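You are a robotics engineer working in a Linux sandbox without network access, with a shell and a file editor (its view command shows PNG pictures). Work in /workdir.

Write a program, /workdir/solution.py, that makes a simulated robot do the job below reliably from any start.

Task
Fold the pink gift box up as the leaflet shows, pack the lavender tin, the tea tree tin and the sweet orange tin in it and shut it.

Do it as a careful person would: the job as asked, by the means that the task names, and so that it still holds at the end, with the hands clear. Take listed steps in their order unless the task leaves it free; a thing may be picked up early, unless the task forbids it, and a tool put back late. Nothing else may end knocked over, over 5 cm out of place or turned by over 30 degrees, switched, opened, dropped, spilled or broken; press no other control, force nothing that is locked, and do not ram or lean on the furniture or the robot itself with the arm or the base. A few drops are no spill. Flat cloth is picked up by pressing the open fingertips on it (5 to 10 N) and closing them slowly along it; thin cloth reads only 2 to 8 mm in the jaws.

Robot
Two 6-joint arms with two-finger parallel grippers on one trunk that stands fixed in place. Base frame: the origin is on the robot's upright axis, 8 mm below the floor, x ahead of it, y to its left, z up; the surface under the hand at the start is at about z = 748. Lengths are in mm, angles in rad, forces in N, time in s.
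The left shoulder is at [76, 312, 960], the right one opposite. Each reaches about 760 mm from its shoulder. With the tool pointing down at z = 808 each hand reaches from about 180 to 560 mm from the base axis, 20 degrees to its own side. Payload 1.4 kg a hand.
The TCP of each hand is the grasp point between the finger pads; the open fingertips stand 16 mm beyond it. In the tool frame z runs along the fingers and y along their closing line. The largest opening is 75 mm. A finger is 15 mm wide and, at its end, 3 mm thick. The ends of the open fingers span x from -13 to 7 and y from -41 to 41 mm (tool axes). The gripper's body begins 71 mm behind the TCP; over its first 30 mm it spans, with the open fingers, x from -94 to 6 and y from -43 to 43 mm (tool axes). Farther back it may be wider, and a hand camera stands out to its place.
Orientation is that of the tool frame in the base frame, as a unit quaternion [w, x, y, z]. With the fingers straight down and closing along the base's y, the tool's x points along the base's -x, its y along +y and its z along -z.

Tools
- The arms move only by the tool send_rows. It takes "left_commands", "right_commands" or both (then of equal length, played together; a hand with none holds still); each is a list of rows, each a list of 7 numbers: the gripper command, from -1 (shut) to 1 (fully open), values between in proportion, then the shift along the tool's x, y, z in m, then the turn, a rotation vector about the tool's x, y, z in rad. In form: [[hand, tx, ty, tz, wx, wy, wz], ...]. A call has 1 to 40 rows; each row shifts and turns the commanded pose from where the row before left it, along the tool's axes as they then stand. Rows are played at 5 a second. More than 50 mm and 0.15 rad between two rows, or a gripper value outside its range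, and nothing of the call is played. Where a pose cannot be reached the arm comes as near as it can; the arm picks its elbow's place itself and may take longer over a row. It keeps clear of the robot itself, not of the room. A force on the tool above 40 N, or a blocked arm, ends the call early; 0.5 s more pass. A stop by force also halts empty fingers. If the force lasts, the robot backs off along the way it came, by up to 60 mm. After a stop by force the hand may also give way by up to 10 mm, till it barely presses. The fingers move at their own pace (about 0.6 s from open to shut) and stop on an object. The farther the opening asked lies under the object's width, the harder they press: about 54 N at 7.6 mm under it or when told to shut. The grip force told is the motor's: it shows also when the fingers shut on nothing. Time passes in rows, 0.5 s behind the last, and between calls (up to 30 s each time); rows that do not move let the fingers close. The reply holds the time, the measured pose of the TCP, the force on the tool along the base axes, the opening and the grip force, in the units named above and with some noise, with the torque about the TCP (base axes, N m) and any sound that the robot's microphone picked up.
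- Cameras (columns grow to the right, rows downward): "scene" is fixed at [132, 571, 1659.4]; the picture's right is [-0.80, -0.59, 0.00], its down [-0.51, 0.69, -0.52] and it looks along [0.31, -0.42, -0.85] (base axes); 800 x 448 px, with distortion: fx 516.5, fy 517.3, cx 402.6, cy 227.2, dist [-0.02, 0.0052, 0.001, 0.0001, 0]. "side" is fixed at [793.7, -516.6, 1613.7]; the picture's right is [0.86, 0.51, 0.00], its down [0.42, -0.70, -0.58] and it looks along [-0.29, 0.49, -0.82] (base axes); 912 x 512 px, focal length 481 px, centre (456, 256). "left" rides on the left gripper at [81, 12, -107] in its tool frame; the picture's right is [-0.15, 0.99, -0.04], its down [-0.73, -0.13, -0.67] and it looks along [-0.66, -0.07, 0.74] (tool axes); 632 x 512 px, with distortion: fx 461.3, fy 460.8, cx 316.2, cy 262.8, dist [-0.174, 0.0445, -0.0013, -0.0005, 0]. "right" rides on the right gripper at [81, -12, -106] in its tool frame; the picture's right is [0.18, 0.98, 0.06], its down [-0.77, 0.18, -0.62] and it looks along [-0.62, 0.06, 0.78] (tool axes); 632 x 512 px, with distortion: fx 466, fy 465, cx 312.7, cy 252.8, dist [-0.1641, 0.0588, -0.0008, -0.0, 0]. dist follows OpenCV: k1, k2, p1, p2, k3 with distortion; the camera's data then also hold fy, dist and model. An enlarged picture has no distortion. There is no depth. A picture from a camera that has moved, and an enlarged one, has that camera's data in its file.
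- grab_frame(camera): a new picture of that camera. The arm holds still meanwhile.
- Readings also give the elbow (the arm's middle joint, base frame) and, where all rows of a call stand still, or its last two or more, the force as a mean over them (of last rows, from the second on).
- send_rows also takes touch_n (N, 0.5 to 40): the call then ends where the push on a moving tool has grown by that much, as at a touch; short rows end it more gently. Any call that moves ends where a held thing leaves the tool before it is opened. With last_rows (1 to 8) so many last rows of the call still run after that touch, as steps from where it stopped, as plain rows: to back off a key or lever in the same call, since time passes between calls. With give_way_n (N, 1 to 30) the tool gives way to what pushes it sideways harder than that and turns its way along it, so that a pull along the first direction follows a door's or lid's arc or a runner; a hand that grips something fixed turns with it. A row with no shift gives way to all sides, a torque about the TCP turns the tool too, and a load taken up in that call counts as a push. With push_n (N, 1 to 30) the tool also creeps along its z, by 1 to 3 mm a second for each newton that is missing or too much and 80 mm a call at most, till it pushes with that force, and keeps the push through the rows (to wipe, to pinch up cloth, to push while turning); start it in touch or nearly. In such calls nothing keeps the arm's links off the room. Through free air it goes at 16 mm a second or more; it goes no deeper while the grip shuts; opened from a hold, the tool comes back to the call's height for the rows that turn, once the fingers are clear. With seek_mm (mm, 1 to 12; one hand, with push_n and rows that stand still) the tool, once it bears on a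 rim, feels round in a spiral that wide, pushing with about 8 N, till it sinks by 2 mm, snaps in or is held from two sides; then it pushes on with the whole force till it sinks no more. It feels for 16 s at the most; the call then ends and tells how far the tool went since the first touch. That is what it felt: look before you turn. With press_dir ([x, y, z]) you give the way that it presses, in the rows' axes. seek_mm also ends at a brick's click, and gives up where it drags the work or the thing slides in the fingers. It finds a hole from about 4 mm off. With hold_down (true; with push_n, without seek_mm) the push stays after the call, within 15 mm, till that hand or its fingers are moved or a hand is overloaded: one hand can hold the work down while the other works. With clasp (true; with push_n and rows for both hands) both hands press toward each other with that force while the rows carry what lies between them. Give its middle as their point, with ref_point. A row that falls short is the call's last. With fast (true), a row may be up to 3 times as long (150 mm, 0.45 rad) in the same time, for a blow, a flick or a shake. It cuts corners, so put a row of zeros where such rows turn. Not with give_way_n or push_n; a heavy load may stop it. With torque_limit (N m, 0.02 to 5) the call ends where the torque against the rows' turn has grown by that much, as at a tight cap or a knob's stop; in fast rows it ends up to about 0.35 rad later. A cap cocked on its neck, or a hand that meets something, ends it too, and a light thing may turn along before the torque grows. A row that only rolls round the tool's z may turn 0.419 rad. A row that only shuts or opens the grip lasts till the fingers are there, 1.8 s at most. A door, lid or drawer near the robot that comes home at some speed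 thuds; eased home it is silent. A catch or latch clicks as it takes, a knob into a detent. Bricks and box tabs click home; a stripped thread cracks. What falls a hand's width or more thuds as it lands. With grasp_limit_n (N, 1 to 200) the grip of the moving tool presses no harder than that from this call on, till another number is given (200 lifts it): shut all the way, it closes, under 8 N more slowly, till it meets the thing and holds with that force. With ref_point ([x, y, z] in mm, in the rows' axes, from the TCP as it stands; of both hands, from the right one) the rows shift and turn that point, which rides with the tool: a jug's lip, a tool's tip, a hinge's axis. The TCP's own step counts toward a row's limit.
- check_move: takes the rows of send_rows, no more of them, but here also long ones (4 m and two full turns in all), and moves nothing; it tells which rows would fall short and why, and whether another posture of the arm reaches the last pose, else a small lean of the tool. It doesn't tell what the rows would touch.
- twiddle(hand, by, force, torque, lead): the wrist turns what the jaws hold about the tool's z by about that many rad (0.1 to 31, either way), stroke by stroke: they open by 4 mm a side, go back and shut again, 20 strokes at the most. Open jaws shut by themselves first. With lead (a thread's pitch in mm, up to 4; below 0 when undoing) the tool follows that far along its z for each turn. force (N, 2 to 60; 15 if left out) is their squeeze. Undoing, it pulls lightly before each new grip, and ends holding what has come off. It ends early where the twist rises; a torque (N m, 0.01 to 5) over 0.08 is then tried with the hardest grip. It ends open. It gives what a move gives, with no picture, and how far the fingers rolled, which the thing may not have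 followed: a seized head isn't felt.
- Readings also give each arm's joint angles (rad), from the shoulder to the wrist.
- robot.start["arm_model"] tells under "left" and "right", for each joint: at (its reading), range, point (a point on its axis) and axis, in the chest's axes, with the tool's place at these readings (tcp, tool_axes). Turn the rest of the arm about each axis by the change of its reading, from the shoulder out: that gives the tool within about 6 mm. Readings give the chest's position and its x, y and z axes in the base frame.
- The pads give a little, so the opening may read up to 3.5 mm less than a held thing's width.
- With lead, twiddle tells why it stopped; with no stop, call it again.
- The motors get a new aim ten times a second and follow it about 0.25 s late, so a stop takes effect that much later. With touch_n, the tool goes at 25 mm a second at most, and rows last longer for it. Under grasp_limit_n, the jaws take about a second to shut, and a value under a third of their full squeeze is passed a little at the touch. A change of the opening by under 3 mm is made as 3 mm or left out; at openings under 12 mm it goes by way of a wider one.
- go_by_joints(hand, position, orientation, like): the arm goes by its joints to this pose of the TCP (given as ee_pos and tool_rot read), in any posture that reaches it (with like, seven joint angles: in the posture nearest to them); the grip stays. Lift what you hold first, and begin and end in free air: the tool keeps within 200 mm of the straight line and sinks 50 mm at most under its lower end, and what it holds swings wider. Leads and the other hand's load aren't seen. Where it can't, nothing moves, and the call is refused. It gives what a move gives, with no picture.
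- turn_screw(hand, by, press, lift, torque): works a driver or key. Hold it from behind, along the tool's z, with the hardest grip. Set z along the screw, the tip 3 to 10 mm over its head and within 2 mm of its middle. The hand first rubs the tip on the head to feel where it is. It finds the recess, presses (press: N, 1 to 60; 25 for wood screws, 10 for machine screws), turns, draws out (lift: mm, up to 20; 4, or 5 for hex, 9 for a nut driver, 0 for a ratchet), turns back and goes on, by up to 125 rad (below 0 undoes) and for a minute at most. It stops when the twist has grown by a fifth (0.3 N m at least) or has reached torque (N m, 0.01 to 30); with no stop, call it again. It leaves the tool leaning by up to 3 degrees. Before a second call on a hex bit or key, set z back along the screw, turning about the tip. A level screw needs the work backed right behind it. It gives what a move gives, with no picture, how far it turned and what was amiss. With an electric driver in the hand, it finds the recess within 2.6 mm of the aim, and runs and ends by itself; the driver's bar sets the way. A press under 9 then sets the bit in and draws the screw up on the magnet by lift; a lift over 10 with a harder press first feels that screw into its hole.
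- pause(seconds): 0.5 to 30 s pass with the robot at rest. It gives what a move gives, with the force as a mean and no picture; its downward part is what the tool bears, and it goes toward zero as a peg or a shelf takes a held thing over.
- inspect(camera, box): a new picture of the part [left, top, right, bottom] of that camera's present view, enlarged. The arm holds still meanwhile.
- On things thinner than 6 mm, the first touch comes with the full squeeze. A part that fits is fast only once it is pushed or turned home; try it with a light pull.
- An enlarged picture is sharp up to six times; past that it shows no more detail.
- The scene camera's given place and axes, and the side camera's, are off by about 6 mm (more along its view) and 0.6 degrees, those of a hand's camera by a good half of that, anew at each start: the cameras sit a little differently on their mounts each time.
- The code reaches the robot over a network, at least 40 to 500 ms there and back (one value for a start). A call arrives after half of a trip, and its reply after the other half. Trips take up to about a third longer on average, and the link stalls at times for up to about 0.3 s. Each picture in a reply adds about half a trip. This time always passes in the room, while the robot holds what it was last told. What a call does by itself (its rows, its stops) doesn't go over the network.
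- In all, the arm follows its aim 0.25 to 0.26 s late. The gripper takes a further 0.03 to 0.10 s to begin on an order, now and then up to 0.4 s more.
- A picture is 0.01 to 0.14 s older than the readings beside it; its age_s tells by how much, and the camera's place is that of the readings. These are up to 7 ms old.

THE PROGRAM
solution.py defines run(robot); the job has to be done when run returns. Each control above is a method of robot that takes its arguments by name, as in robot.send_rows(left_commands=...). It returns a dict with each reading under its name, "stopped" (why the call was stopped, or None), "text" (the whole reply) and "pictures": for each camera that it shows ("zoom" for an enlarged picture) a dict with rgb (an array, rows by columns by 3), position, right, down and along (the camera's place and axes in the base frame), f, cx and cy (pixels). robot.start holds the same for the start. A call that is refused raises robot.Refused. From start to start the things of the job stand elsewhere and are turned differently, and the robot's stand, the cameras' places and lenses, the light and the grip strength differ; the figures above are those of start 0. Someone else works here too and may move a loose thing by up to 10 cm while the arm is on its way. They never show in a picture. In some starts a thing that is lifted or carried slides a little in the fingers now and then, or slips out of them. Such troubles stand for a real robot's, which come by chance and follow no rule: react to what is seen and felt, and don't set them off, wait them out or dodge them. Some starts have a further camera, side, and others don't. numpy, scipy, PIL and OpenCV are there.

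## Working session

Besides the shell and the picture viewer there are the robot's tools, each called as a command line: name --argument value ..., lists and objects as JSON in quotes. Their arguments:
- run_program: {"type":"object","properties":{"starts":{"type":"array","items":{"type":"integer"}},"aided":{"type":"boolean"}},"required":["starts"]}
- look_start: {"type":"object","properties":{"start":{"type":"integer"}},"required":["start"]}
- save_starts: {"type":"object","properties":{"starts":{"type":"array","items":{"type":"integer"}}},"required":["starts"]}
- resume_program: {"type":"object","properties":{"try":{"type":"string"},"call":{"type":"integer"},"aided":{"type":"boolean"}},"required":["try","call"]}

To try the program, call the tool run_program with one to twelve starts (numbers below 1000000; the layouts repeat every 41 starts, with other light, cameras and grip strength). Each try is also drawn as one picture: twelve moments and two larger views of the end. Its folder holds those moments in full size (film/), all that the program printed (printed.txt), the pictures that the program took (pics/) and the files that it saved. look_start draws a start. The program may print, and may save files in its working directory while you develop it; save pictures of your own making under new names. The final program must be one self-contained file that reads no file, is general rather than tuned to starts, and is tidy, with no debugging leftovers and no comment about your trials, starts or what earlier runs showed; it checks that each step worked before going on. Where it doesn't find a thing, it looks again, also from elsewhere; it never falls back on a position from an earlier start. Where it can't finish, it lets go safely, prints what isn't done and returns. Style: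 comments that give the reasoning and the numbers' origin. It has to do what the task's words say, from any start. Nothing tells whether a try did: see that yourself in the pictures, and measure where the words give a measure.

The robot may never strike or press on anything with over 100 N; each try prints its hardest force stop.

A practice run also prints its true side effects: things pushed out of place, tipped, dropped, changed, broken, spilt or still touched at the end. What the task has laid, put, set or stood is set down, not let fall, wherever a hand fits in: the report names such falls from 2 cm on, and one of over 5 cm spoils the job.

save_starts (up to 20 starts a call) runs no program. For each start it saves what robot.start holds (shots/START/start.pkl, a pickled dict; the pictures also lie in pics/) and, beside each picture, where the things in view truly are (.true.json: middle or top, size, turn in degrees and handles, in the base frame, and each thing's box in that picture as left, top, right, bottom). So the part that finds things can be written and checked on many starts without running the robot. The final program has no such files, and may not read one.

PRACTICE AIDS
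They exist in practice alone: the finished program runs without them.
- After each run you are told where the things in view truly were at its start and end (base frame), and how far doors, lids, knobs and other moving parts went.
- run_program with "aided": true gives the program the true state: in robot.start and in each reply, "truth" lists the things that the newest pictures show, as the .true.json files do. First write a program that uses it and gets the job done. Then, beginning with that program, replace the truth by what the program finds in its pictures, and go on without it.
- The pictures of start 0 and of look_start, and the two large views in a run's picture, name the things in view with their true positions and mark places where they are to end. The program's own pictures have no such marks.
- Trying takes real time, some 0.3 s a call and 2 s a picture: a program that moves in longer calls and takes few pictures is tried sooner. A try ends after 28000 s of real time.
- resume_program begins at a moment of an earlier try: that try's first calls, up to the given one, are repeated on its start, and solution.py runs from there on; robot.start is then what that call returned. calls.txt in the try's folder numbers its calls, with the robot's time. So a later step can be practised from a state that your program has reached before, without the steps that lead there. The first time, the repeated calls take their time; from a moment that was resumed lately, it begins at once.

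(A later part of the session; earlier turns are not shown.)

```bash
cd /workdir && wc -l src/*.py dev/*.py
```

```text
   122 src/10_kin.py
   104 src/20_box.py
   192 src/30_world.py
   127 src/35_edges.py
   162 src/40_arm.py
     5 src/45_look.py
   196 src/50_plan.py
   190 src/60_fold.py
    47 dev/cal0.py
    28 dev/cal1.py
    59 dev/cal2.py
    13 dev/coll.py
    24 dev/coll2.py
   120 dev/devtools.py
    24 dev/e1.py
     5 dev/e10.py
    31 dev/e2.py
    45 dev/e3.py
    38 dev/e4.py
    30 dev/e5.py
    34 dev/e6.py
    36 dev/e7.py
    34 dev/e8.py
    35 dev/e9.py
     4 dev/ed.py
    12 dev/fing0.py
    32 dev/fing1.py
     9 dev/fing2.py
    64 dev/fit0.py
    52 dev/lib0.py
    20 dev/mosaic.py
    13 dev/off.py
    10 dev/show.py
    27 dev/tips.py
    11 dev/tops.py
    27 dev/util.py
  1982 total
```

```bash
cd /workdir && cat src/10_kin.py src/20_box.py src/30_world.py
```

```text
import cv2
import numpy as np

rad = np.radians
X, Y, Z = np.eye(3)


class Failed(Exception):
    """A step did not work out."""


def unit(v):
    v = np.asarray(v, float)
    return v / np.maximum(np.linalg.norm(v, axis=-1, keepdims=True), 1e-9)


def rot(vector):
    """Rotation matrix of a rotation vector."""
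    return cv2.Rodrigues(np.asarray(vector, float))[0]


def rotvec(matrix):
    return cv2.Rodrigues(np.ascontiguousarray(matrix, float))[0].ravel()


def about(axis, angle):
    """Rotations about coordinate axis 0, 1 or 2, for an array of angles."""
    angle = np.asarray(angle, float)
    i, j = (axis + 1) % 3, (axis + 2) % 3
    out = np.zeros(angle.shape + (3, 3))
    out[..., axis, axis] = 1
    out[..., i, i] = out[..., j, j] = np.cos(angle)
    out[..., j, i] = np.sin(angle)
    out[..., i, j] = -out[..., j, i]
    return out


def frame(z, x):
    """Tool axes with the fingers along z and the camera's side as near to x as can be."""
    z = unit(z)
    x = unit(x - z * (z @ x))
    return np.c_[x, np.cross(z, x), z]


def wrap(angle):
    return (angle + np.pi) % (2 * np.pi) - np.pi


# ---------------------------------------------------------------------------
# Kinematics
# ---------------------------------------------------------------------------

MOVING_JOINTS = [0, 1, 3, 4, 5, 6]      # the third of the seven readings is a fixed joint
TIP = np.array([0.0, 0.0, 16.0])        # middle of the shut fingers' flat end, tool frame


class Chain:
    """Closed-form kinematics of one arm, with lengths from robot.start["arm_model"].

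    Joint vectors are (azimuth, shoulder, elbow, wrist pitch, wrist swing, roll), with
    the left arm's mirrored signs undone. Everything works on arrays of them.
    """

    def __init__(self, start, hand):
        model = start["arm_model"][hand]
        at, limits, point, axis = (np.array(model[key], float)[MOVING_JOINTS]
                                   for key in ("at", "range", "point", "axis"))
        mirror = np.sign(axis[0, 2])
        self.sign = np.array([mirror, 1, 1, 1, mirror, mirror])
        self.zero = np.array([0, 0, 0, 0, np.pi / 2, 0])
        self.low, self.high = np.sort((limits.T - self.zero) * self.sign, axis=0)
        self.base = np.r_[point[0, :2], point[1, 2]] + start["chest position"]
        self.shoulder = np.linalg.norm((point[1] - point[0])[:2])
        self.upper, self.fore = np.linalg.norm(np.diff(point[1:4], axis=0), axis=1)
        fore = point[3] - point[2]
        self.crank = np.arctan2(fore @ np.cross(axis[1], Z), fore[2]) - at[1] - at[2]
        self.low[2] = 0.2 - self.crank      # keep clear of the stretched elbow
        wrist = point[4] + axis[4] * ((point[3] - point[4]) @ axis[4])
        self.wrist = np.linalg.norm(wrist - point[3])
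        self.tool = np.array(model["tool_axes"]) @ (model["tcp"] - wrist)

    def from_reading(self, angles):
        return (np.array(angles)[MOVING_JOINTS] - self.zero) * self.sign

    def links(self, q):
        """Shoulder, elbow, wrist pitch joint and wrist centre."""
        azimuth = q[..., :1]
        slope = np.cumsum(q[..., 1:4], axis=-1) + [0, self.crank, 0]
        slope = np.concatenate([np.full_like(azimuth, np.pi / 2), slope], axis=-1)
        length = np.array([self.shoulder, self.upper, self.fore, self.wrist])
        out = np.cumsum(length * np.sin(slope), axis=-1)
        up = np.cumsum(length * np.cos(slope), axis=-1)
        return self.base + np.stack([out * np.cos(azimuth), out * np.sin(azimuth), up], axis=-1)

    def forward(self, q):
        R = (about(2, q[..., 0]) @ about(1, q[..., 1:4].sum(-1))
             @ about(0, q[..., 4]) @ about(2, q[..., 5]))
        return self.links(q)[..., 3, :] + R @ self.tool, R

    def inverse(self, p, R):
        """Joints for TCP poses, and the room (rad) to the nearest limit; below 0: unreachable."""
        w = p - R @ self.tool - self.base
        azimuth = np.arctan2(w[..., 1], w[..., 0])
        M = about(2, -azimuth) @ R
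        pitch = np.arctan2(M[..., 0, 2], M[..., 2, 2]) % (2 * np.pi)
        swing = -np.arcsin(np.clip(M[..., 1, 2], -1, 1))
        roll = np.arctan2(M[..., 1, 0], M[..., 1, 1])
        out = np.hypot(w[..., 0], w[..., 1]) - self.shoulder - self.wrist * np.sin(pitch)
        up = w[..., 2] - self.wrist * np.cos(pitch)
        cos = (out ** 2 + up ** 2 - self.upper ** 2 - self.fore ** 2) / (2 * self.upper * self.fore)
        bend = np.arccos(np.clip(cos, -1, 1))
        shoulder = np.arctan2(out, up) - np.arctan2(self.fore * np.sin(bend),
                                                    self.upper + self.fore * np.cos(bend))
        elbow = bend - self.crank
        q = np.stack([azimuth, shoulder, elbow, pitch - shoulder - elbow, swing, roll], axis=-1)
        return q, np.minimum(q - self.low, self.high - q).min(-1)

    def tip_jacobian(self, q):
        """How the fingertip moves (mm) per rad of each joint: 6 x 3."""
        p, R = self.forward(q[..., None, :] + 1e-5 * np.r_[np.zeros((1, 6)), np.eye(6)])
        tips = p + R @ TIP
        return (tips[..., 1:, :] - tips[..., :1, :]) / 1e-5


# ---------------------------------------------------------------------------
# The box. Its frame lies in the middle of the floor panel, half way through the card:
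# x along the long side, y towards the lid, z up. Sizes are measured from enlarged pictures
# of the flat blank. Panels that come in pairs end in "+" or "-", the sign of their x.
# ---------------------------------------------------------------------------

SKIN = 1.4              # half the card's thickness
CREASE_MOMENT = 1.5     # N mm that each mm of a crease resists with, from pushing on the card
SIDE_X, WALL_Y, EAR_Y = 96.5, 61.6, 58.2
TOP_Y, INNER_Y, LID_Y, FLAP_Y, WING_X = 109.6, 116.4, 109.5, 222.2, 92.2


def mirrored(half):
    return half + [(-x, y) for x, y in half[::-1]]


class Panel:
    """A flat piece of the blank that turns about a crease in its parent."""

    def __init__(self, parent, crease, outward, outline):
        self.parent = parent
        self.outward = np.r_[outward, 0.0]              # from the crease to the free edge
        self.pivot = self.outward * crease
        self.axis = np.cross(self.outward, Z)           # a positive angle folds it up
        outline = np.array(outline, float)
        if cv2.contourArea(outline.astype(np.float32), True) < 0:
            outline = outline[::-1]
        self.outline = outline                          # counter-clockwise
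        rim = [a + share * (b - a) for a, b in zip(outline, np.roll(outline, -1, axis=0))
               for share in np.arange(0, 1, 7 / np.linalg.norm(b - a))]
        low, high = outline.min(0), outline.max(0)
        face = [(x, y) for x in np.arange(low[0], high[0], 16) for y in np.arange(low[1], high[1], 16)
                if cv2.pointPolygonTest(outline.astype(np.float32), (x, y), True) > 5]
        self.points = np.c_[rim + face, np.zeros(len(rim + face))]      # for keeping hands clear
        self.moment = CREASE_MOMENT * np.ptp(outline @ self.axis[:2])


def blank_panels():
    panels = {
        "floor": Panel(None, 0, (1, 0), mirrored([(SIDE_X, -WALL_Y), (SIDE_X, WALL_Y)])),
        "front": Panel("floor", WALL_Y, (0, -1), mirrored([(98, -WALL_Y), (98, -TOP_Y)])),
        "top": Panel("front", TOP_Y, (0, -1), mirrored([(94, -TOP_Y), (94, -INNER_Y)])),
        "inner": Panel("top", INNER_Y, (0, -1), mirrored(
            [(93.7, -INNER_Y), (91.2, -163), (72, -163), (69, -166), (39, -166), (36, -163)])),
        "back": Panel("floor", WALL_Y, (0, 1), mirrored([(96.9, WALL_Y), (96.9, LID_Y)])),
        "lid": Panel("back", LID_Y, (0, 1), mirrored([(WING_X, LID_Y), (WING_X, FLAP_Y)])),
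        "flap": Panel("lid", FLAP_Y, (0, 1), mirrored([(87.6, FLAP_Y), (76, 262.7)])),
    }
    pairs = {
        "side": ("floor", SIDE_X, (1, 0),
                 [(SIDE_X, -EAR_Y), (145, -EAR_Y), (145, EAR_Y), (SIDE_X, EAR_Y)]),
        "front ear": ("side", EAR_Y, (0, -1), [(100.2, -EAR_Y), (143.2, -EAR_Y), (143.2, -98.3),
                                               (133.2, -118.6), (100.2, -118.6)]),
        "back ear": ("side", EAR_Y, (0, 1), [(100.2, EAR_Y), (143.2, EAR_Y), (143.2, 93.4),
                                             (132.5, 114), (100.2, 114)]),
        "wing": ("lid", WING_X, (1, 0), [(WING_X, 216.8), (132.4, 201), (132.4, 160), (125.1, 145),
                                         (117.4, 132.7), (109.1, 123), (99.1, 117), (WING_X, 116)]),
    }
    for name, (parent, crease, outward, outline) in pairs.items():
        for mark, sign in (("+", 1), ("-", -1)):
            panels[name + mark] = Panel(parent + mark if parent in pairs else parent, crease,
                                        np.multiply(outward, (sign, 1)),
                                        np.multiply(outline, (sign, 1)))
    return panels


PANELS = blank_panels()
NAMES = list(PANELS)
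CREASES = NAMES[1:]


def panel_poses(angles):
    """Rotation and shift that take each panel from the flat blank to the folded box."""
    poses = {"floor": (np.eye(3), np.zeros(3))}
    for name in CREASES:
        panel = PANELS[name]
        R, t = poses[panel.parent]
        turn = rot(panel.axis * angles.get(name, 0.0))
        poses[name] = R @ turn, t + R @ (panel.pivot - turn @ panel.pivot)
    return poses


def cut_edges(step=4.0):
    """Points along the blank's cut edges: place, outward normal and panel number."""
    points, normals, owners = [], [], []
    outlines = [panel.outline.astype(np.float32) for panel in PANELS.values()]
    for number, outline in enumerate(outlines):
        for a, b in zip(outline, np.roll(outline, -1, axis=0)):
            length = np.linalg.norm(b - a)
            along = (b - a) / length
            normal = np.array([along[1], -along[0]])
            beyond = tuple(map(float, (a + b) / 2 + normal))
            if length < 8 or any(cv2.pointPolygonTest(o, beyond, False) >= 0 for o in outlines):
                continue
            for s in np.linspace(2.5, length - 2.5, max(2, int(length / step))):
                points.append(np.r_[a + along * s, 0])
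                normals.append(np.r_[normal, 0])
                owners.append(number)
    return np.array(points), np.array(normals), np.array(owners)


EDGE_POINTS, EDGE_NORMALS, EDGE_OWNERS = cut_edges()


# ---------------------------------------------------------------------------
# What is believed about the world: one Kalman filter over the arms' and cameras' errors,
# the box's place and its creases.
# ---------------------------------------------------------------------------

HANDS = ("left", "right")


class Belief:
    def __init__(self, start):
        self.at, mean, spread = {}, [], []

        def add(key, sigma, value=0.0):
            self.at[key] = np.arange(len(mean), len(mean) + len(sigma))
            mean.extend(np.broadcast_to(value, len(sigma)))
            spread.extend(sigma)

        # The spreads follow the robot's data sheet: the hand is off by 2 to 6 degrees, which
        # the small wrist motors account for, and cameras by 6 mm and 0.6 degrees or half of it.
        for hand in HANDS:
            add((hand, "joints"), rad([0.5, 0.4, 0.4, 2.8, 1.4, 2.5]))
            add((hand, "sag"), [0.004, 0.004], [0.007, 0.004])
            add((hand, "stand"), [11, 3, 2.5, 0.006, 0.007, 0.004], [0, 0, 0, 0, -0.008, 0])
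            add((hand, "camera"), [3.5, 3.5, 4.5, 0.006, 0.006, 0.006])
        for camera in ("scene", "side"):
            add((camera, "camera"), [8, 8, 8, 0.011, 0.011, 0.011])
        add("shake", [0.0] * 6)             # what the model leaves open in one picture
        add("box", [0.0] * 4)               # x, y, z, yaw
        add("creases", [0.0] * len(CREASES))
        self.x = np.array(mean, float)
        self.P = np.diag(np.square(spread))
        self.chains = {hand: Chain(start, hand) for hand in HANDS}

    def reset(self, index, value, sigma):
        self.x[index] = value
        self.P[index, :] = self.P[:, index] = 0
        self.P[index, index] = np.square(sigma)

    def loosen(self, index, sigma):
        self.P[index, index] += np.square(sigma)

    def crease(self, name):
        return self.at["creases"][CREASES.index(name)]

    def angles(self, x=None):
        return dict(zip(CREASES, (self.x if x is None else x)[self.at["creases"]]))

    def box_pose(self, x=None):
        box = (self.x if x is None else x)[self.at["box"]]
        return box[:3], about(2, box[3])

    def table(self):
        return self.x[self.at["box"][2]] - SKIN

    def panel_pose(self, name, angles=None):
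        """From the flat blank to the base frame, with some creases at other angles if given."""
        origin, turn = self.box_pose()
        R, t = panel_poses({**self.angles(), **(angles or {})})[name]
        return turn @ R, turn @ t + origin

    def on_panel(self, name, points, angles=None):
        R, t = self.panel_pose(name, angles)
        return np.asarray(points, float) @ R.T + t

    def card(self, names=NAMES, angles=None):
        return np.concatenate([self.on_panel(name, PANELS[name].points, angles) for name in names])

    def joint_error(self, hand, q, x):
        """True less read joint angles: fixed offsets, and the wrist's sag under the hand."""
        pitch = q[..., 1:4].sum(-1)
        error = np.zeros_like(q) + x[self.at[hand, "joints"]]
        error[..., 3:5] += x[self.at[hand, "sag"]] * np.stack(
            [np.sin(pitch) * np.cos(q[..., 4]), np.cos(pitch) * np.sin(q[..., 4])], axis=-1)
        return error

    def stand(self, hand, x):
        """Rotation and shift of the whole arm, turning about the middle of the work area."""
        stand, middle = x[self.at[hand, "stand"]], np.array([400.0, -100.0, 850.0])
        turn = rot(stand[3:])
        return turn, stand[:3] + middle - turn @ middle

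    def tool_pose(self, hand, q, x=None):
        """Where the TCP truly is at these joint readings."""
        x = self.x if x is None else x
        p, R = self.chains[hand].forward(q + self.joint_error(hand, q, x))
        turn, shift = self.stand(hand, x)
        return p @ turn.T + shift, turn @ R

    def joints_for(self, hand, tip, R):
        """Joint readings that truly put the fingertip there, and their room to the limits."""
        turn, shift = self.stand(hand, self.x)
        chain = self.chains[hand]
        q, _ = chain.inverse((tip - R @ TIP - shift) @ turn, turn.T @ R)
        q = q - self.joint_error(hand, q, self.x)
        return q, np.minimum(q - chain.low, chain.high - q).min(-1)

    def jacobian(self, function, x, index):
        base = function(x)
        columns = []
        for i in index:
            moved = x.copy()
            moved[i] += 1e-5
            columns.append((function(moved) - base) / 1e-5)
        return np.array(columns).T

    def update(self, index, J, residual, sigma):
        """Kalman update with measurements J @ (change of x[index]) = residual."""
        weighted = J / np.square(np.broadcast_to(sigma, len(J)))[:, None]
        information = J.T @ weighted
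        gain = self.P[:, index] @ np.linalg.inv(
            np.eye(len(index)) + information @ self.P[np.ix_(index, index)])
        self.x = self.x + gain @ (weighted.T @ residual)
        self.P = self.P - gain @ information @ self.P[index, :]
        self.P = (self.P + self.P.T) / 2

    def nudged(self, distance):
        """The box may have been shifted by about this much, and turned to match."""
        self.loosen(self.at["box"], [distance, distance, 0, distance / 130])

    def touched(self, hand, q, height):
        """At these joint readings the fingertip was felt to be that high over the table."""
        def above(x):
            p, R = self.tool_pose(hand, q, x)
            return (p + R @ TIP)[2:] - x[self.at["box"][2]] + SKIN

        index = np.r_[self.arm_index(hand), self.at["box"]]
        self.update(index, self.jacobian(above, self.x, index), height - above(self.x), 1.2)

    def arm_index(self, hand):
        return np.concatenate([self.at[hand, part] for part in ("joints", "sag", "stand")])


class View:
    """A picture with its camera, placed by the belief rather than by the readings."""

    def __init__(self, belief, camera, picture, arm=None):
        self.belief, self.camera, self.rgb = belief, camera, picture["rgb"]
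        self.smooth = cv2.GaussianBlur(self.rgb.astype(np.float32), (0, 0), 0.8)
        self.focal = np.array([picture["f"], picture.get("fy", picture["f"])])
        self.centre = np.array([picture["cx"], picture["cy"]]) - 0.5    # as array indices
        self.dist = np.array(picture.get("dist", [0] * 5), float)
        self.position = np.array(picture["position"], float)
        self.axes = np.array([picture[key] for key in ("right", "down", "along")], float).T
        self.index = np.r_[belief.at[camera, "camera"], belief.at["shake"]]
        self.q = None
        if arm is not None:                 # a hand camera is kept in the tool's frame
            self.q = arm.q + arm.slack()
            self.position, self.axes = arm.mount
            self.index = np.r_[self.index, belief.arm_index(camera)]

    def mount(self, x):
        error = x[self.belief.at[self.camera, "camera"]]
        return self.position + error[:3], rot(error[3:]) @ self.axes

    def pose(self, x=None):
        x = self.belief.x if x is None else x
        position, axes = self.mount(x)
        if self.q is not None:
            p, R = self.belief.tool_pose(self.camera, self.q, x)
            position, axes = p + R @ position, R @ axes
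        shake = x[self.belief.at["shake"]]
        return position + shake[:3], rot(shake[3:]) @ axes

    def pixels(self, points, pose=None):
        """Pixels of points; those behind or far beside the lens get absurd ones."""
        position, axes = pose or self.pose()
        local = (points - position) @ axes
        u, v = np.moveaxis(np.clip(local[..., :2] / np.maximum(local[..., 2:], 1), -9, 9), -1, 0)
        k1, k2, p1, p2, k3 = self.dist
        r2 = np.minimum(u * u + v * v, 1.8)
        gain = 1 + r2 * (k1 + r2 * (k2 + r2 * k3))
        return self.centre + self.focal * np.stack(
            [u * gain + 2 * p1 * u * v + p2 * (r2 + 2 * u * u),
             v * gain + p1 * (r2 + 2 * v * v) + 2 * p2 * u * v], axis=-1)

    def inside(self, pixels, border=3):
        size = np.array(self.rgb.shape[1::-1])
        return ((pixels > border) & (pixels < size - 1 - border)).all(-1)


def sample(image, pixels):
    pixels = pixels.astype(np.float32)
    return cv2.remap(image, pixels[..., 0], pixels[..., 1], cv2.INTER_LINEAR,
                     borderMode=cv2.BORDER_REPLICATE)


def pinkness(rgb):
    """Blue and red against green: about 0.3 higher on the card than on wood or grey."""
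    log = np.log(rgb + 12.0)
    return log[..., 2] + 0.6 * log[..., 0] - 1.6 * log[..., 1]
```

```bash
cd /workdir && cat src/40_arm.py src/45_look.py src/50_plan.py
```

```text
# ---------------------------------------------------------------------------
# Moving the arms
# ---------------------------------------------------------------------------

STIFFNESS = np.array([80, 80, 80, 10, 10, 10]) * 1e3    # N mm per rad, from pressing on the table
STICTION = np.array([4, 14, 9, 8, 9, 7]) * 1e-3         # rad that each joint trails its command
FULL_OPENING = 75.0


def quaternion(R):
    vector = rotvec(R)
    angle = np.linalg.norm(vector)
    return [float(v) for v in np.r_[np.cos(angle / 2), np.sin(angle / 2) * unit(vector)]]


class Arm:
    """One arm: its readings, the pose last commanded, and paths turned into rows."""

    def __init__(self, belief, hand, start):
        self.belief, self.hand, self.chain = belief, hand, belief.chains[hand]
        self.read(start)
        self.command = self.q.copy()        # joints of the commanded pose
        self.goal = self.q.copy()           # joints that this command is meant to give
        self.heading = np.zeros(6)          # which way each joint last moved, -1 to 1
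        self.force = np.zeros(3)            # what the fingertip is told to press with
        self.grip = FULL_OPENING
        picture = start["pictures"][hand]
        p, R = self.chain.forward(self.q)
        axes = np.array([picture[key] for key in ("right", "down", "along")]).T
        self.mount = R.T @ (picture["position"] - p), R.T @ axes

    def read(self, reply):
        q = self.chain.from_reading(reply[self.hand + "_joint angles"])
        # The angles are rounded to 1 mrad, the position more finely: let it correct them.
        J = self.chain.tip_jacobian(q)
        miss = reply[self.hand + "_ee_pos"] - self.chain.forward(q)[0]
        self.q = q + J @ np.linalg.solve(J.T @ J + 1e4 * np.eye(3), miss)
        self.opening = reply[self.hand + "_opening"]
        self.felt = np.array(reply[self.hand + "_force"])

    def slack(self):
        """The first joint's gear has 0.15 degrees of play either way."""
        return self.heading * [-0.0026, 0, 0, 0, 0, 0]

    def pose(self, q=None):
        """True fingertip and tool axes, by default as now read."""
        p, R = self.belief.tool_pose(self.hand, self.q + self.slack() if q is None else q)
        return p + R @ TIP, R

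    def loaded(self, q, force):
        """The command under which the fingertip, held at joints q, presses with that force."""
        return q + (self.chain.tip_jacobian(q) @ np.asarray(force, float)[..., None])[..., 0] / STIFFNESS

    def joints(self, tips, axes):
        return self.belief.joints_for(self.hand, np.asarray(tips, float), np.asarray(axes))

    def rest(self):
        """Joint angles that fold the arm away to its own side, with the hand high up."""
        return np.array([0.35 * np.sign(self.chain.base[1]), 0.0, 1.75, 1.25, 0.0, 0.0])

    def line(self, poses, step=15.0):
        """Joint goals, one a row, along straight lines through these (fingertip, axes) poses."""
        tips, axes = [], []
        tip, R = self.pose(self.goal)
        for next_tip, next_R in poses:
            turn = rotvec(next_R @ R.T)
            count = int(np.ceil(max(np.linalg.norm(next_tip - tip), 170 * np.linalg.norm(turn), 0.1) / step))
            for share in np.arange(1, count + 1) / count:
                tips.append(tip + share * (next_tip - tip))
                axes.append(rot(share * turn) @ R)
            tip, R = next_tip, next_R
        goals, room = self.joints(tips, axes)
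        if room.min() < -0.02:
            raise Failed(f"the {self.hand} hand cannot reach along its way")
        return goals

    def swing(self, goal):
        """Joint goals straight to the given one, eased at both ends."""
        coarse = self.chain.forward(np.linspace(self.goal, goal, 9))
        length = max(np.linalg.norm(np.diff(coarse[0], axis=0), axis=1).sum() / 26,
                     sum(np.linalg.norm(rotvec(b @ a.T)) for a, b in zip(coarse[1], coarse[1][1:])) / 0.085)
        share = np.linspace(0, 1, int(length) + 3)[1:, None]
        return self.goal + share ** 2 * (3 - 2 * share) * (goal - self.goal)

    def rows(self, goals, forces):
        """Rows that lead the soft joints to the goals, ahead by their friction and load."""
        rows = []
        for goal, force in zip(goals, forces):
            self.heading = np.clip(self.heading + (goal - self.goal) / 0.003, -1, 1)
            self.goal, self.force = goal, force
            command = self.loaded(goal, force) + STICTION * self.heading
            rows += self.rows_to(np.clip(command, self.chain.low + 0.03, self.chain.high - 0.03))
        return rows

    def rows_to(self, command):
        (p, next_p), (R, next_R) = self.chain.forward(np.array([self.command, command]))
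        shift, turn = R.T @ (next_p - p), rotvec(R.T @ next_R)
        if np.linalg.norm(shift) > 48 or np.linalg.norm(turn) > 0.145:      # a row's limits
            return self.rows_to((self.command + command) / 2) + self.rows_to(command)
        self.command = command
        return [[2 * self.grip / FULL_OPENING - 1, *map(float, shift / 1000), *map(float, turn)]]


class Rig:
    """Both arms and the cameras, with the belief that they feed."""

    def __init__(self, robot):
        self.robot = robot
        self.belief = Belief(robot.start)
        self.arms = {hand: Arm(self.belief, hand, robot.start) for hand in HANDS}
        self.left, self.right = self.arms["left"], self.arms["right"]
        self.heard = ""

    def other(self, arm):
        return self.left if arm is self.right else self.right

    def take(self, reply):
        for arm in self.arms.values():
            arm.read(reply)
        self.heard += reply["text"]

    def play(self, *moves):
        """Run (arm, joint goals, fingertip forces) for one arm, or for both at once."""
        count = max(len(goals) for _, goals, _ in moves)
        for first in range(0, count, 32):       # leaves room for rows that have to be halved
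            before = {arm: dict(vars(arm)) for arm, _, _ in moves}
            rows = {}
            for arm, goals, forces in moves:
                forces = np.broadcast_to(arm.force if forces is None else forces, (len(goals), 3))
                part = np.minimum(np.arange(first, min(first + 32, count)), len(goals) - 1)
                rows[arm.hand + "_commands"] = arm.rows(np.asarray(goals)[part], forces[part])
            longest = max(map(len, rows.values()))
            for own in rows.values():
                own += [own[-1][:1] + [0.0] * 6] * (longest - len(own))
            # A row that falls short would shift all later ones, so none may.
            verdict = self.robot.check_move(**rows)["text"] if longest <= 40 else "too long: would fall short"
            if "would fall short" in verdict:
                for arm, state in before.items():
                    vars(arm).update(state)
                raise Failed(verdict)
            reply = self.robot.send_rows(**rows)
            self.take(reply)
            if reply["stopped"] or "out of reach" in reply["text"]:
                for arm in before:
                    arm.command, arm.goal, arm.force = arm.q.copy(), arm.q.copy(), np.zeros(3)
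                raise Failed(reply["stopped"] or "an arm fell short")

    def anchor(self, arm):
        """Rows are relative, so tell the robot outright which pose they are to count from."""
        p, R = arm.chain.forward(arm.q)
        arm.command, arm.goal, arm.force = arm.q.copy(), arm.q.copy(), np.zeros(3)
        self.take(self.robot.go_by_joints(hand=arm.hand, position=[float(v) for v in p],
                                          orientation=quaternion(R)))

    def move(self, arm, goals, forces=None):
        self.play((arm, goals, forces))

    def view(self, camera):
        picture = self.robot.grab_frame(camera=camera)["pictures"][camera]
        return View(self.belief, camera, picture, self.arms.get(camera))


def glance(rig, arm):
    """Look at the box from where the hand is; returns how many edge points agree."""
    return fit_box(rig.view(arm.hand))


# ---------------------------------------------------------------------------
# Choosing how to hold a hand
# ---------------------------------------------------------------------------

# Balls (x, y, z, radius) that cover the arm, fitted to where check_move reports a meeting.
TOOL_BALLS = np.array(
    [[-8, 0, -18, 14], [-12, 0, -45, 20], [-50, 0, -55, 18], [-44, 0, -110, 32], [-44, 0, -143, 28],
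     [-44, 0, -169, 35], [86, 0, -112, 24], [45, 0, -114, 10]]
    + [[x, y, -80, 14] for x in (-6, -44, -84) for y in (-32, 32)], float)
WRIST_BALLS = np.array([[-64, 0, 0, 37], [-45, 0, -41, 24], [0, 0, -72, 48]], float)
FOREARM = np.linspace(0.2, 1, 5)[:, None]
RADII = np.r_[TOOL_BALLS[:, 3], WRIST_BALLS[:, 3], 35, 30, 32, 38, 45]
SHELF_FRONT, SHELF_LOW, SHELF_HIGH = 162, 777, 858      # the robot's own base plate


def balls(chain, q):
    """Middles of the balls at joint angles q."""
    p, R = chain.forward(q)
    links = chain.links(q)
    wrist = about(2, q[..., 0]) @ about(1, q[..., 1:4].sum(-1))
    return np.concatenate([p[..., None, :] + TOOL_BALLS[:, :3] @ R.swapaxes(-1, -2),
                           links[..., 3:, :] + WRIST_BALLS[:, :3] @ wrist.swapaxes(-1, -2),
                           links[..., 2:3, :] * (1 - FOREARM) + links[..., 1:2, :] * FOREARM], axis=-2)


def arm_gap(first, second):
    """Least distance between two arms' balls."""
    square = ((first ** 2).sum(-1)[..., None] + (second ** 2).sum(-1)[..., None, :]
              - 2 * first @ second.swapaxes(-1, -2))
    return (np.sqrt(np.maximum(square, 0)) - RADII[:, None] - RADII).min((-1, -2))


def shelf_gap(centres):
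    height = np.maximum(np.maximum(centres[..., 2] - SHELF_HIGH, SHELF_LOW - centres[..., 2]), 0)
    return (np.hypot(np.maximum(centres[..., 0] - SHELF_FRONT, 0), height) - RADII).min(-1)


def hand_gap(points, tips, axes, opening=0.0):
    """Least distance from the points to the hand, for each pose of its fingertip."""
    local = (points - tips[..., None, :]).astype(np.float32) @ axes.astype(np.float32)
    x, y, back = local[..., 0], np.abs(local[..., 1]), -local[..., 2]
    thickness = np.clip(0.415 * back - 3.5, 3.1 + 0.175 * back, 24)
    finger = np.max([-back, back - 90, x - 7, -0.83 * (x + 7 + 0.68 * back),
                     opening / 2 - y - 50 * (opening == 0), 0.95 * (y - opening / 2 - thickness)], axis=0)
    body = np.max([72 - back, back - 215, x - 7, -94 - x, y - 43], axis=0)
    camera = np.sqrt((x - 86) ** 2 + y ** 2 + (back - 128) ** 2) - 26
    return np.minimum(np.minimum(finger, body), camera).min(-1)


def standing(axes):
    """Height of the fingertip's middle when its lowest corner touches a level face."""
    return 7 * np.abs(axes[..., 2, 0]) + 3.1 * np.abs(axes[..., 2, 1])


def leeway(arm, tips, axes, forces=np.zeros(3)):
    """Room (mm) that poses leave to the joints' limits, the shelf and the table; and their balls.

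    The robot checks the commanded pose, which a pressing arm lags well behind, so both count.
    """
    q, room = arm.joints(tips, axes)
    command = arm.loaded(q, forces)
    chain = arm.chain
    room = np.minimum(room, np.minimum(command - chain.low + [0, 0, 0.1, 0, 0, 0], chain.high - command).min(-1))
    centres = balls(chain, np.stack([q, command], axis=-2))
    above = (centres[..., 0, 3:, 2] - RADII[3:]).min(-1) - arm.belief.table()
    return np.min([250 * room - 8, shelf_gap(centres).min(-1) - 6, above - 8], axis=0), centres


def orientations(directions=70, rolls=12):
    """Tool axes spread evenly over the ways of pointing down, leaning by up to 65 degrees."""
    number = np.arange(directions)[:, None]
    tilt, heading = np.arccos(1 - 0.58 * number / directions), number * np.pi * (3 - 5 ** 0.5)
    roll = np.arange(rolls) * 2 * np.pi / rolls
    return (about(2, heading) @ about(1, np.pi - tilt) @ about(2, roll + heading)).reshape(-1, 3, 3)


ORIENTATIONS = orientations()
HOVER = 115.0           # fingertips travel this high over the table


def hover(arm, tip, axes):
    """A place in free air over the tip, drawn in towards the arm as far as its reach needs."""
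    inward = unit((arm.chain.base - tip) * [1, 1, 0])
    top = max(arm.belief.table() + HOVER, arm.belief.card()[:, 2].max() + 30, tip[2] + 20)
    shifts = np.array([0, 15, -15, 30, -30, 45, 60, 80])
    places = np.r_[tip[:2], top] + shifts[:, None] * inward
    return places[np.argmax(np.minimum(leeway(arm, places, axes)[0], 25) - 0.1 * np.abs(shifts))]


def swing_gap(rig, arm, first, last):
    """Least room on a swing from one set of joint angles to another."""
    q = np.linspace(first, last, 14)
    p, axes = rig.belief.tool_pose(arm.hand, q)
    tips, centres, other = p + axes @ TIP, balls(arm.chain, q), rig.other(arm)
    others = balls(other.chain, np.array([other.goal, other.command]))
    return min(arm_gap(centres[:, None], others).min(), shelf_gap(centres).min(),
               hand_gap(rig.belief.card(), tips, axes, arm.grip).min(),
               tips[:, 2].min() - rig.belief.table() - 70)


def swing_to(rig, arm, goal):
    """Take a hand from free air to these joint angles, by a detour where the way is tight."""
    middle = (arm.goal + goal) / 2
    routes = [[goal], [middle - [0, 0.25, 0, 0, 0, 0], goal], [(middle + arm.rest()) / 2, goal],
              [arm.rest(), goal]]
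    gaps = [min(swing_gap(rig, arm, a, b) for a, b in zip([arm.goal] + route, route)) for route in routes]
    for stop in routes[np.argmax(np.minimum(gaps, 25) - np.arange(len(routes)))]:
        rig.move(arm, arm.swing(stop), np.zeros(3))


def rise(rig, arm):
    """Lift a hand straight off the work and on into free air."""
    tip, axes = arm.pose(arm.goal)
    top = hover(arm, tip, axes)
    if top[2] > tip[2] + 21:
        halfway = tip + (top - tip) * [0.25, 0.25, 0.5]
        rig.move(arm, arm.line([(halfway, axes), (top, axes)]), np.zeros(3))


def come_over(rig, arm, tip, axes, opening=0.0):
    rise(rig, arm)
    arm.grip = opening
    swing_to(rig, arm, arm.joints(hover(arm, tip, axes), axes)[0])


def sink(rig, arm, tip, axes):
    """Lower a hand that hovers over the tip, slowing down at the end."""
    top = arm.pose(arm.goal)[0]
    way = [tip + (top - tip) * [0.25, 0.25, 0.5], tip + 5 * Z, tip]
    rig.move(arm, arm.line([(place, axes) for place in way]), np.zeros(3))


def park(rig, arm):
    rise(rig, arm)
    if np.abs(arm.goal - arm.rest()).max() > 0.1:
        swing_to(rig, arm, arm.rest())


def land(rig, arm, spot, axes):
    """Set the shut fingers down on a level face. Returns False if there is nothing to stand on."""
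    tip = spot + standing(axes) * Z
    goals = arm.line([(tip, axes)], 3.5)
    rig.move(arm, np.r_[goals, goals[-1:]], np.r_[np.zeros((len(goals), 3)), [-2.5 * Z]])
    for force in (5, 8):
        height = arm.pose()[0][2]
        rig.move(arm, [arm.goal], -force * Z)
        if height - arm.pose()[0][2] < 1.2:     # in free air, each newton lowers it by 2 mm
            rig.belief.touched(arm.hand, arm.q, tip[2] - rig.belief.table() - 0.15 * force)
            arm.goal = arm.q.copy()
            return True
    return False


def plan_hold(arm, spots, prices, others, card, force):
    """Best spot and axes to press the box down from, clear of the other arm's balls and the card."""
    tips = spots[:, None] + standing(ORIENTATIONS)[:, None] * Z
    spot, turn = np.nonzero(arm.joints(tips, ORIENTATIONS)[1] > 0.08)
    if len(spot) == 0:
        return -np.inf, None, None
    tips, axes = tips[spot, turn], ORIENTATIONS[turn]
    room, centres = leeway(arm, tips, axes, -force * Z)
    for other in others.reshape(-1, len(RADII), 3):
        room = np.minimum(room, arm_gap(centres, other).min(-1) - 12)
    price = prices[spot] + 12 * (1 + axes[:, 2, 2])     # an upright hand presses more truly
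    best = np.argsort(price - worth(room))[:400]
    room = np.minimum(room[best], 2 * hand_gap(card, tips[best], axes[best]) - 10) if len(card) else room[best]
    score = worth(room) - price[best]
    best = best[score.argmax()]
    return score.max(), spots[spot[best]], axes[best]


def worth(room):
    """Room counts fully up to 15 mm and hardly beyond 40; a lack of it counts tenfold."""
    return np.interp(room, [-1000, 0, 15, 40], [-10000, 0, 15, 22])


def hold(rig, arm, spot, axes, force):
    """Press the box onto the table with the shut fingers."""
    origin, turn = rig.belief.box_pose()
    spot = (spot - origin) @ turn
    come_over(rig, arm, rig.belief.on_panel("floor", spot), axes)
    glance(rig, arm)
    spot = rig.belief.on_panel("floor", spot)
    sink(rig, arm, spot + 14 * Z, axes)
    if not land(rig, arm, spot, axes):
        raise Failed("the box was not under the holding hand")
    rig.move(arm, [arm.goal] * 3, np.outer([0.5, 0.75, 1], -force * Z))
    rig.belief.nudged(2.0)


def let_go(rig, arm):
    """Take the push off a hand, so that it does not spring, and lift it."""
    rig.move(arm, [arm.goal] * 3, np.outer([0.6, 0.25, 0], arm.force))
    rise(rig, arm)
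```

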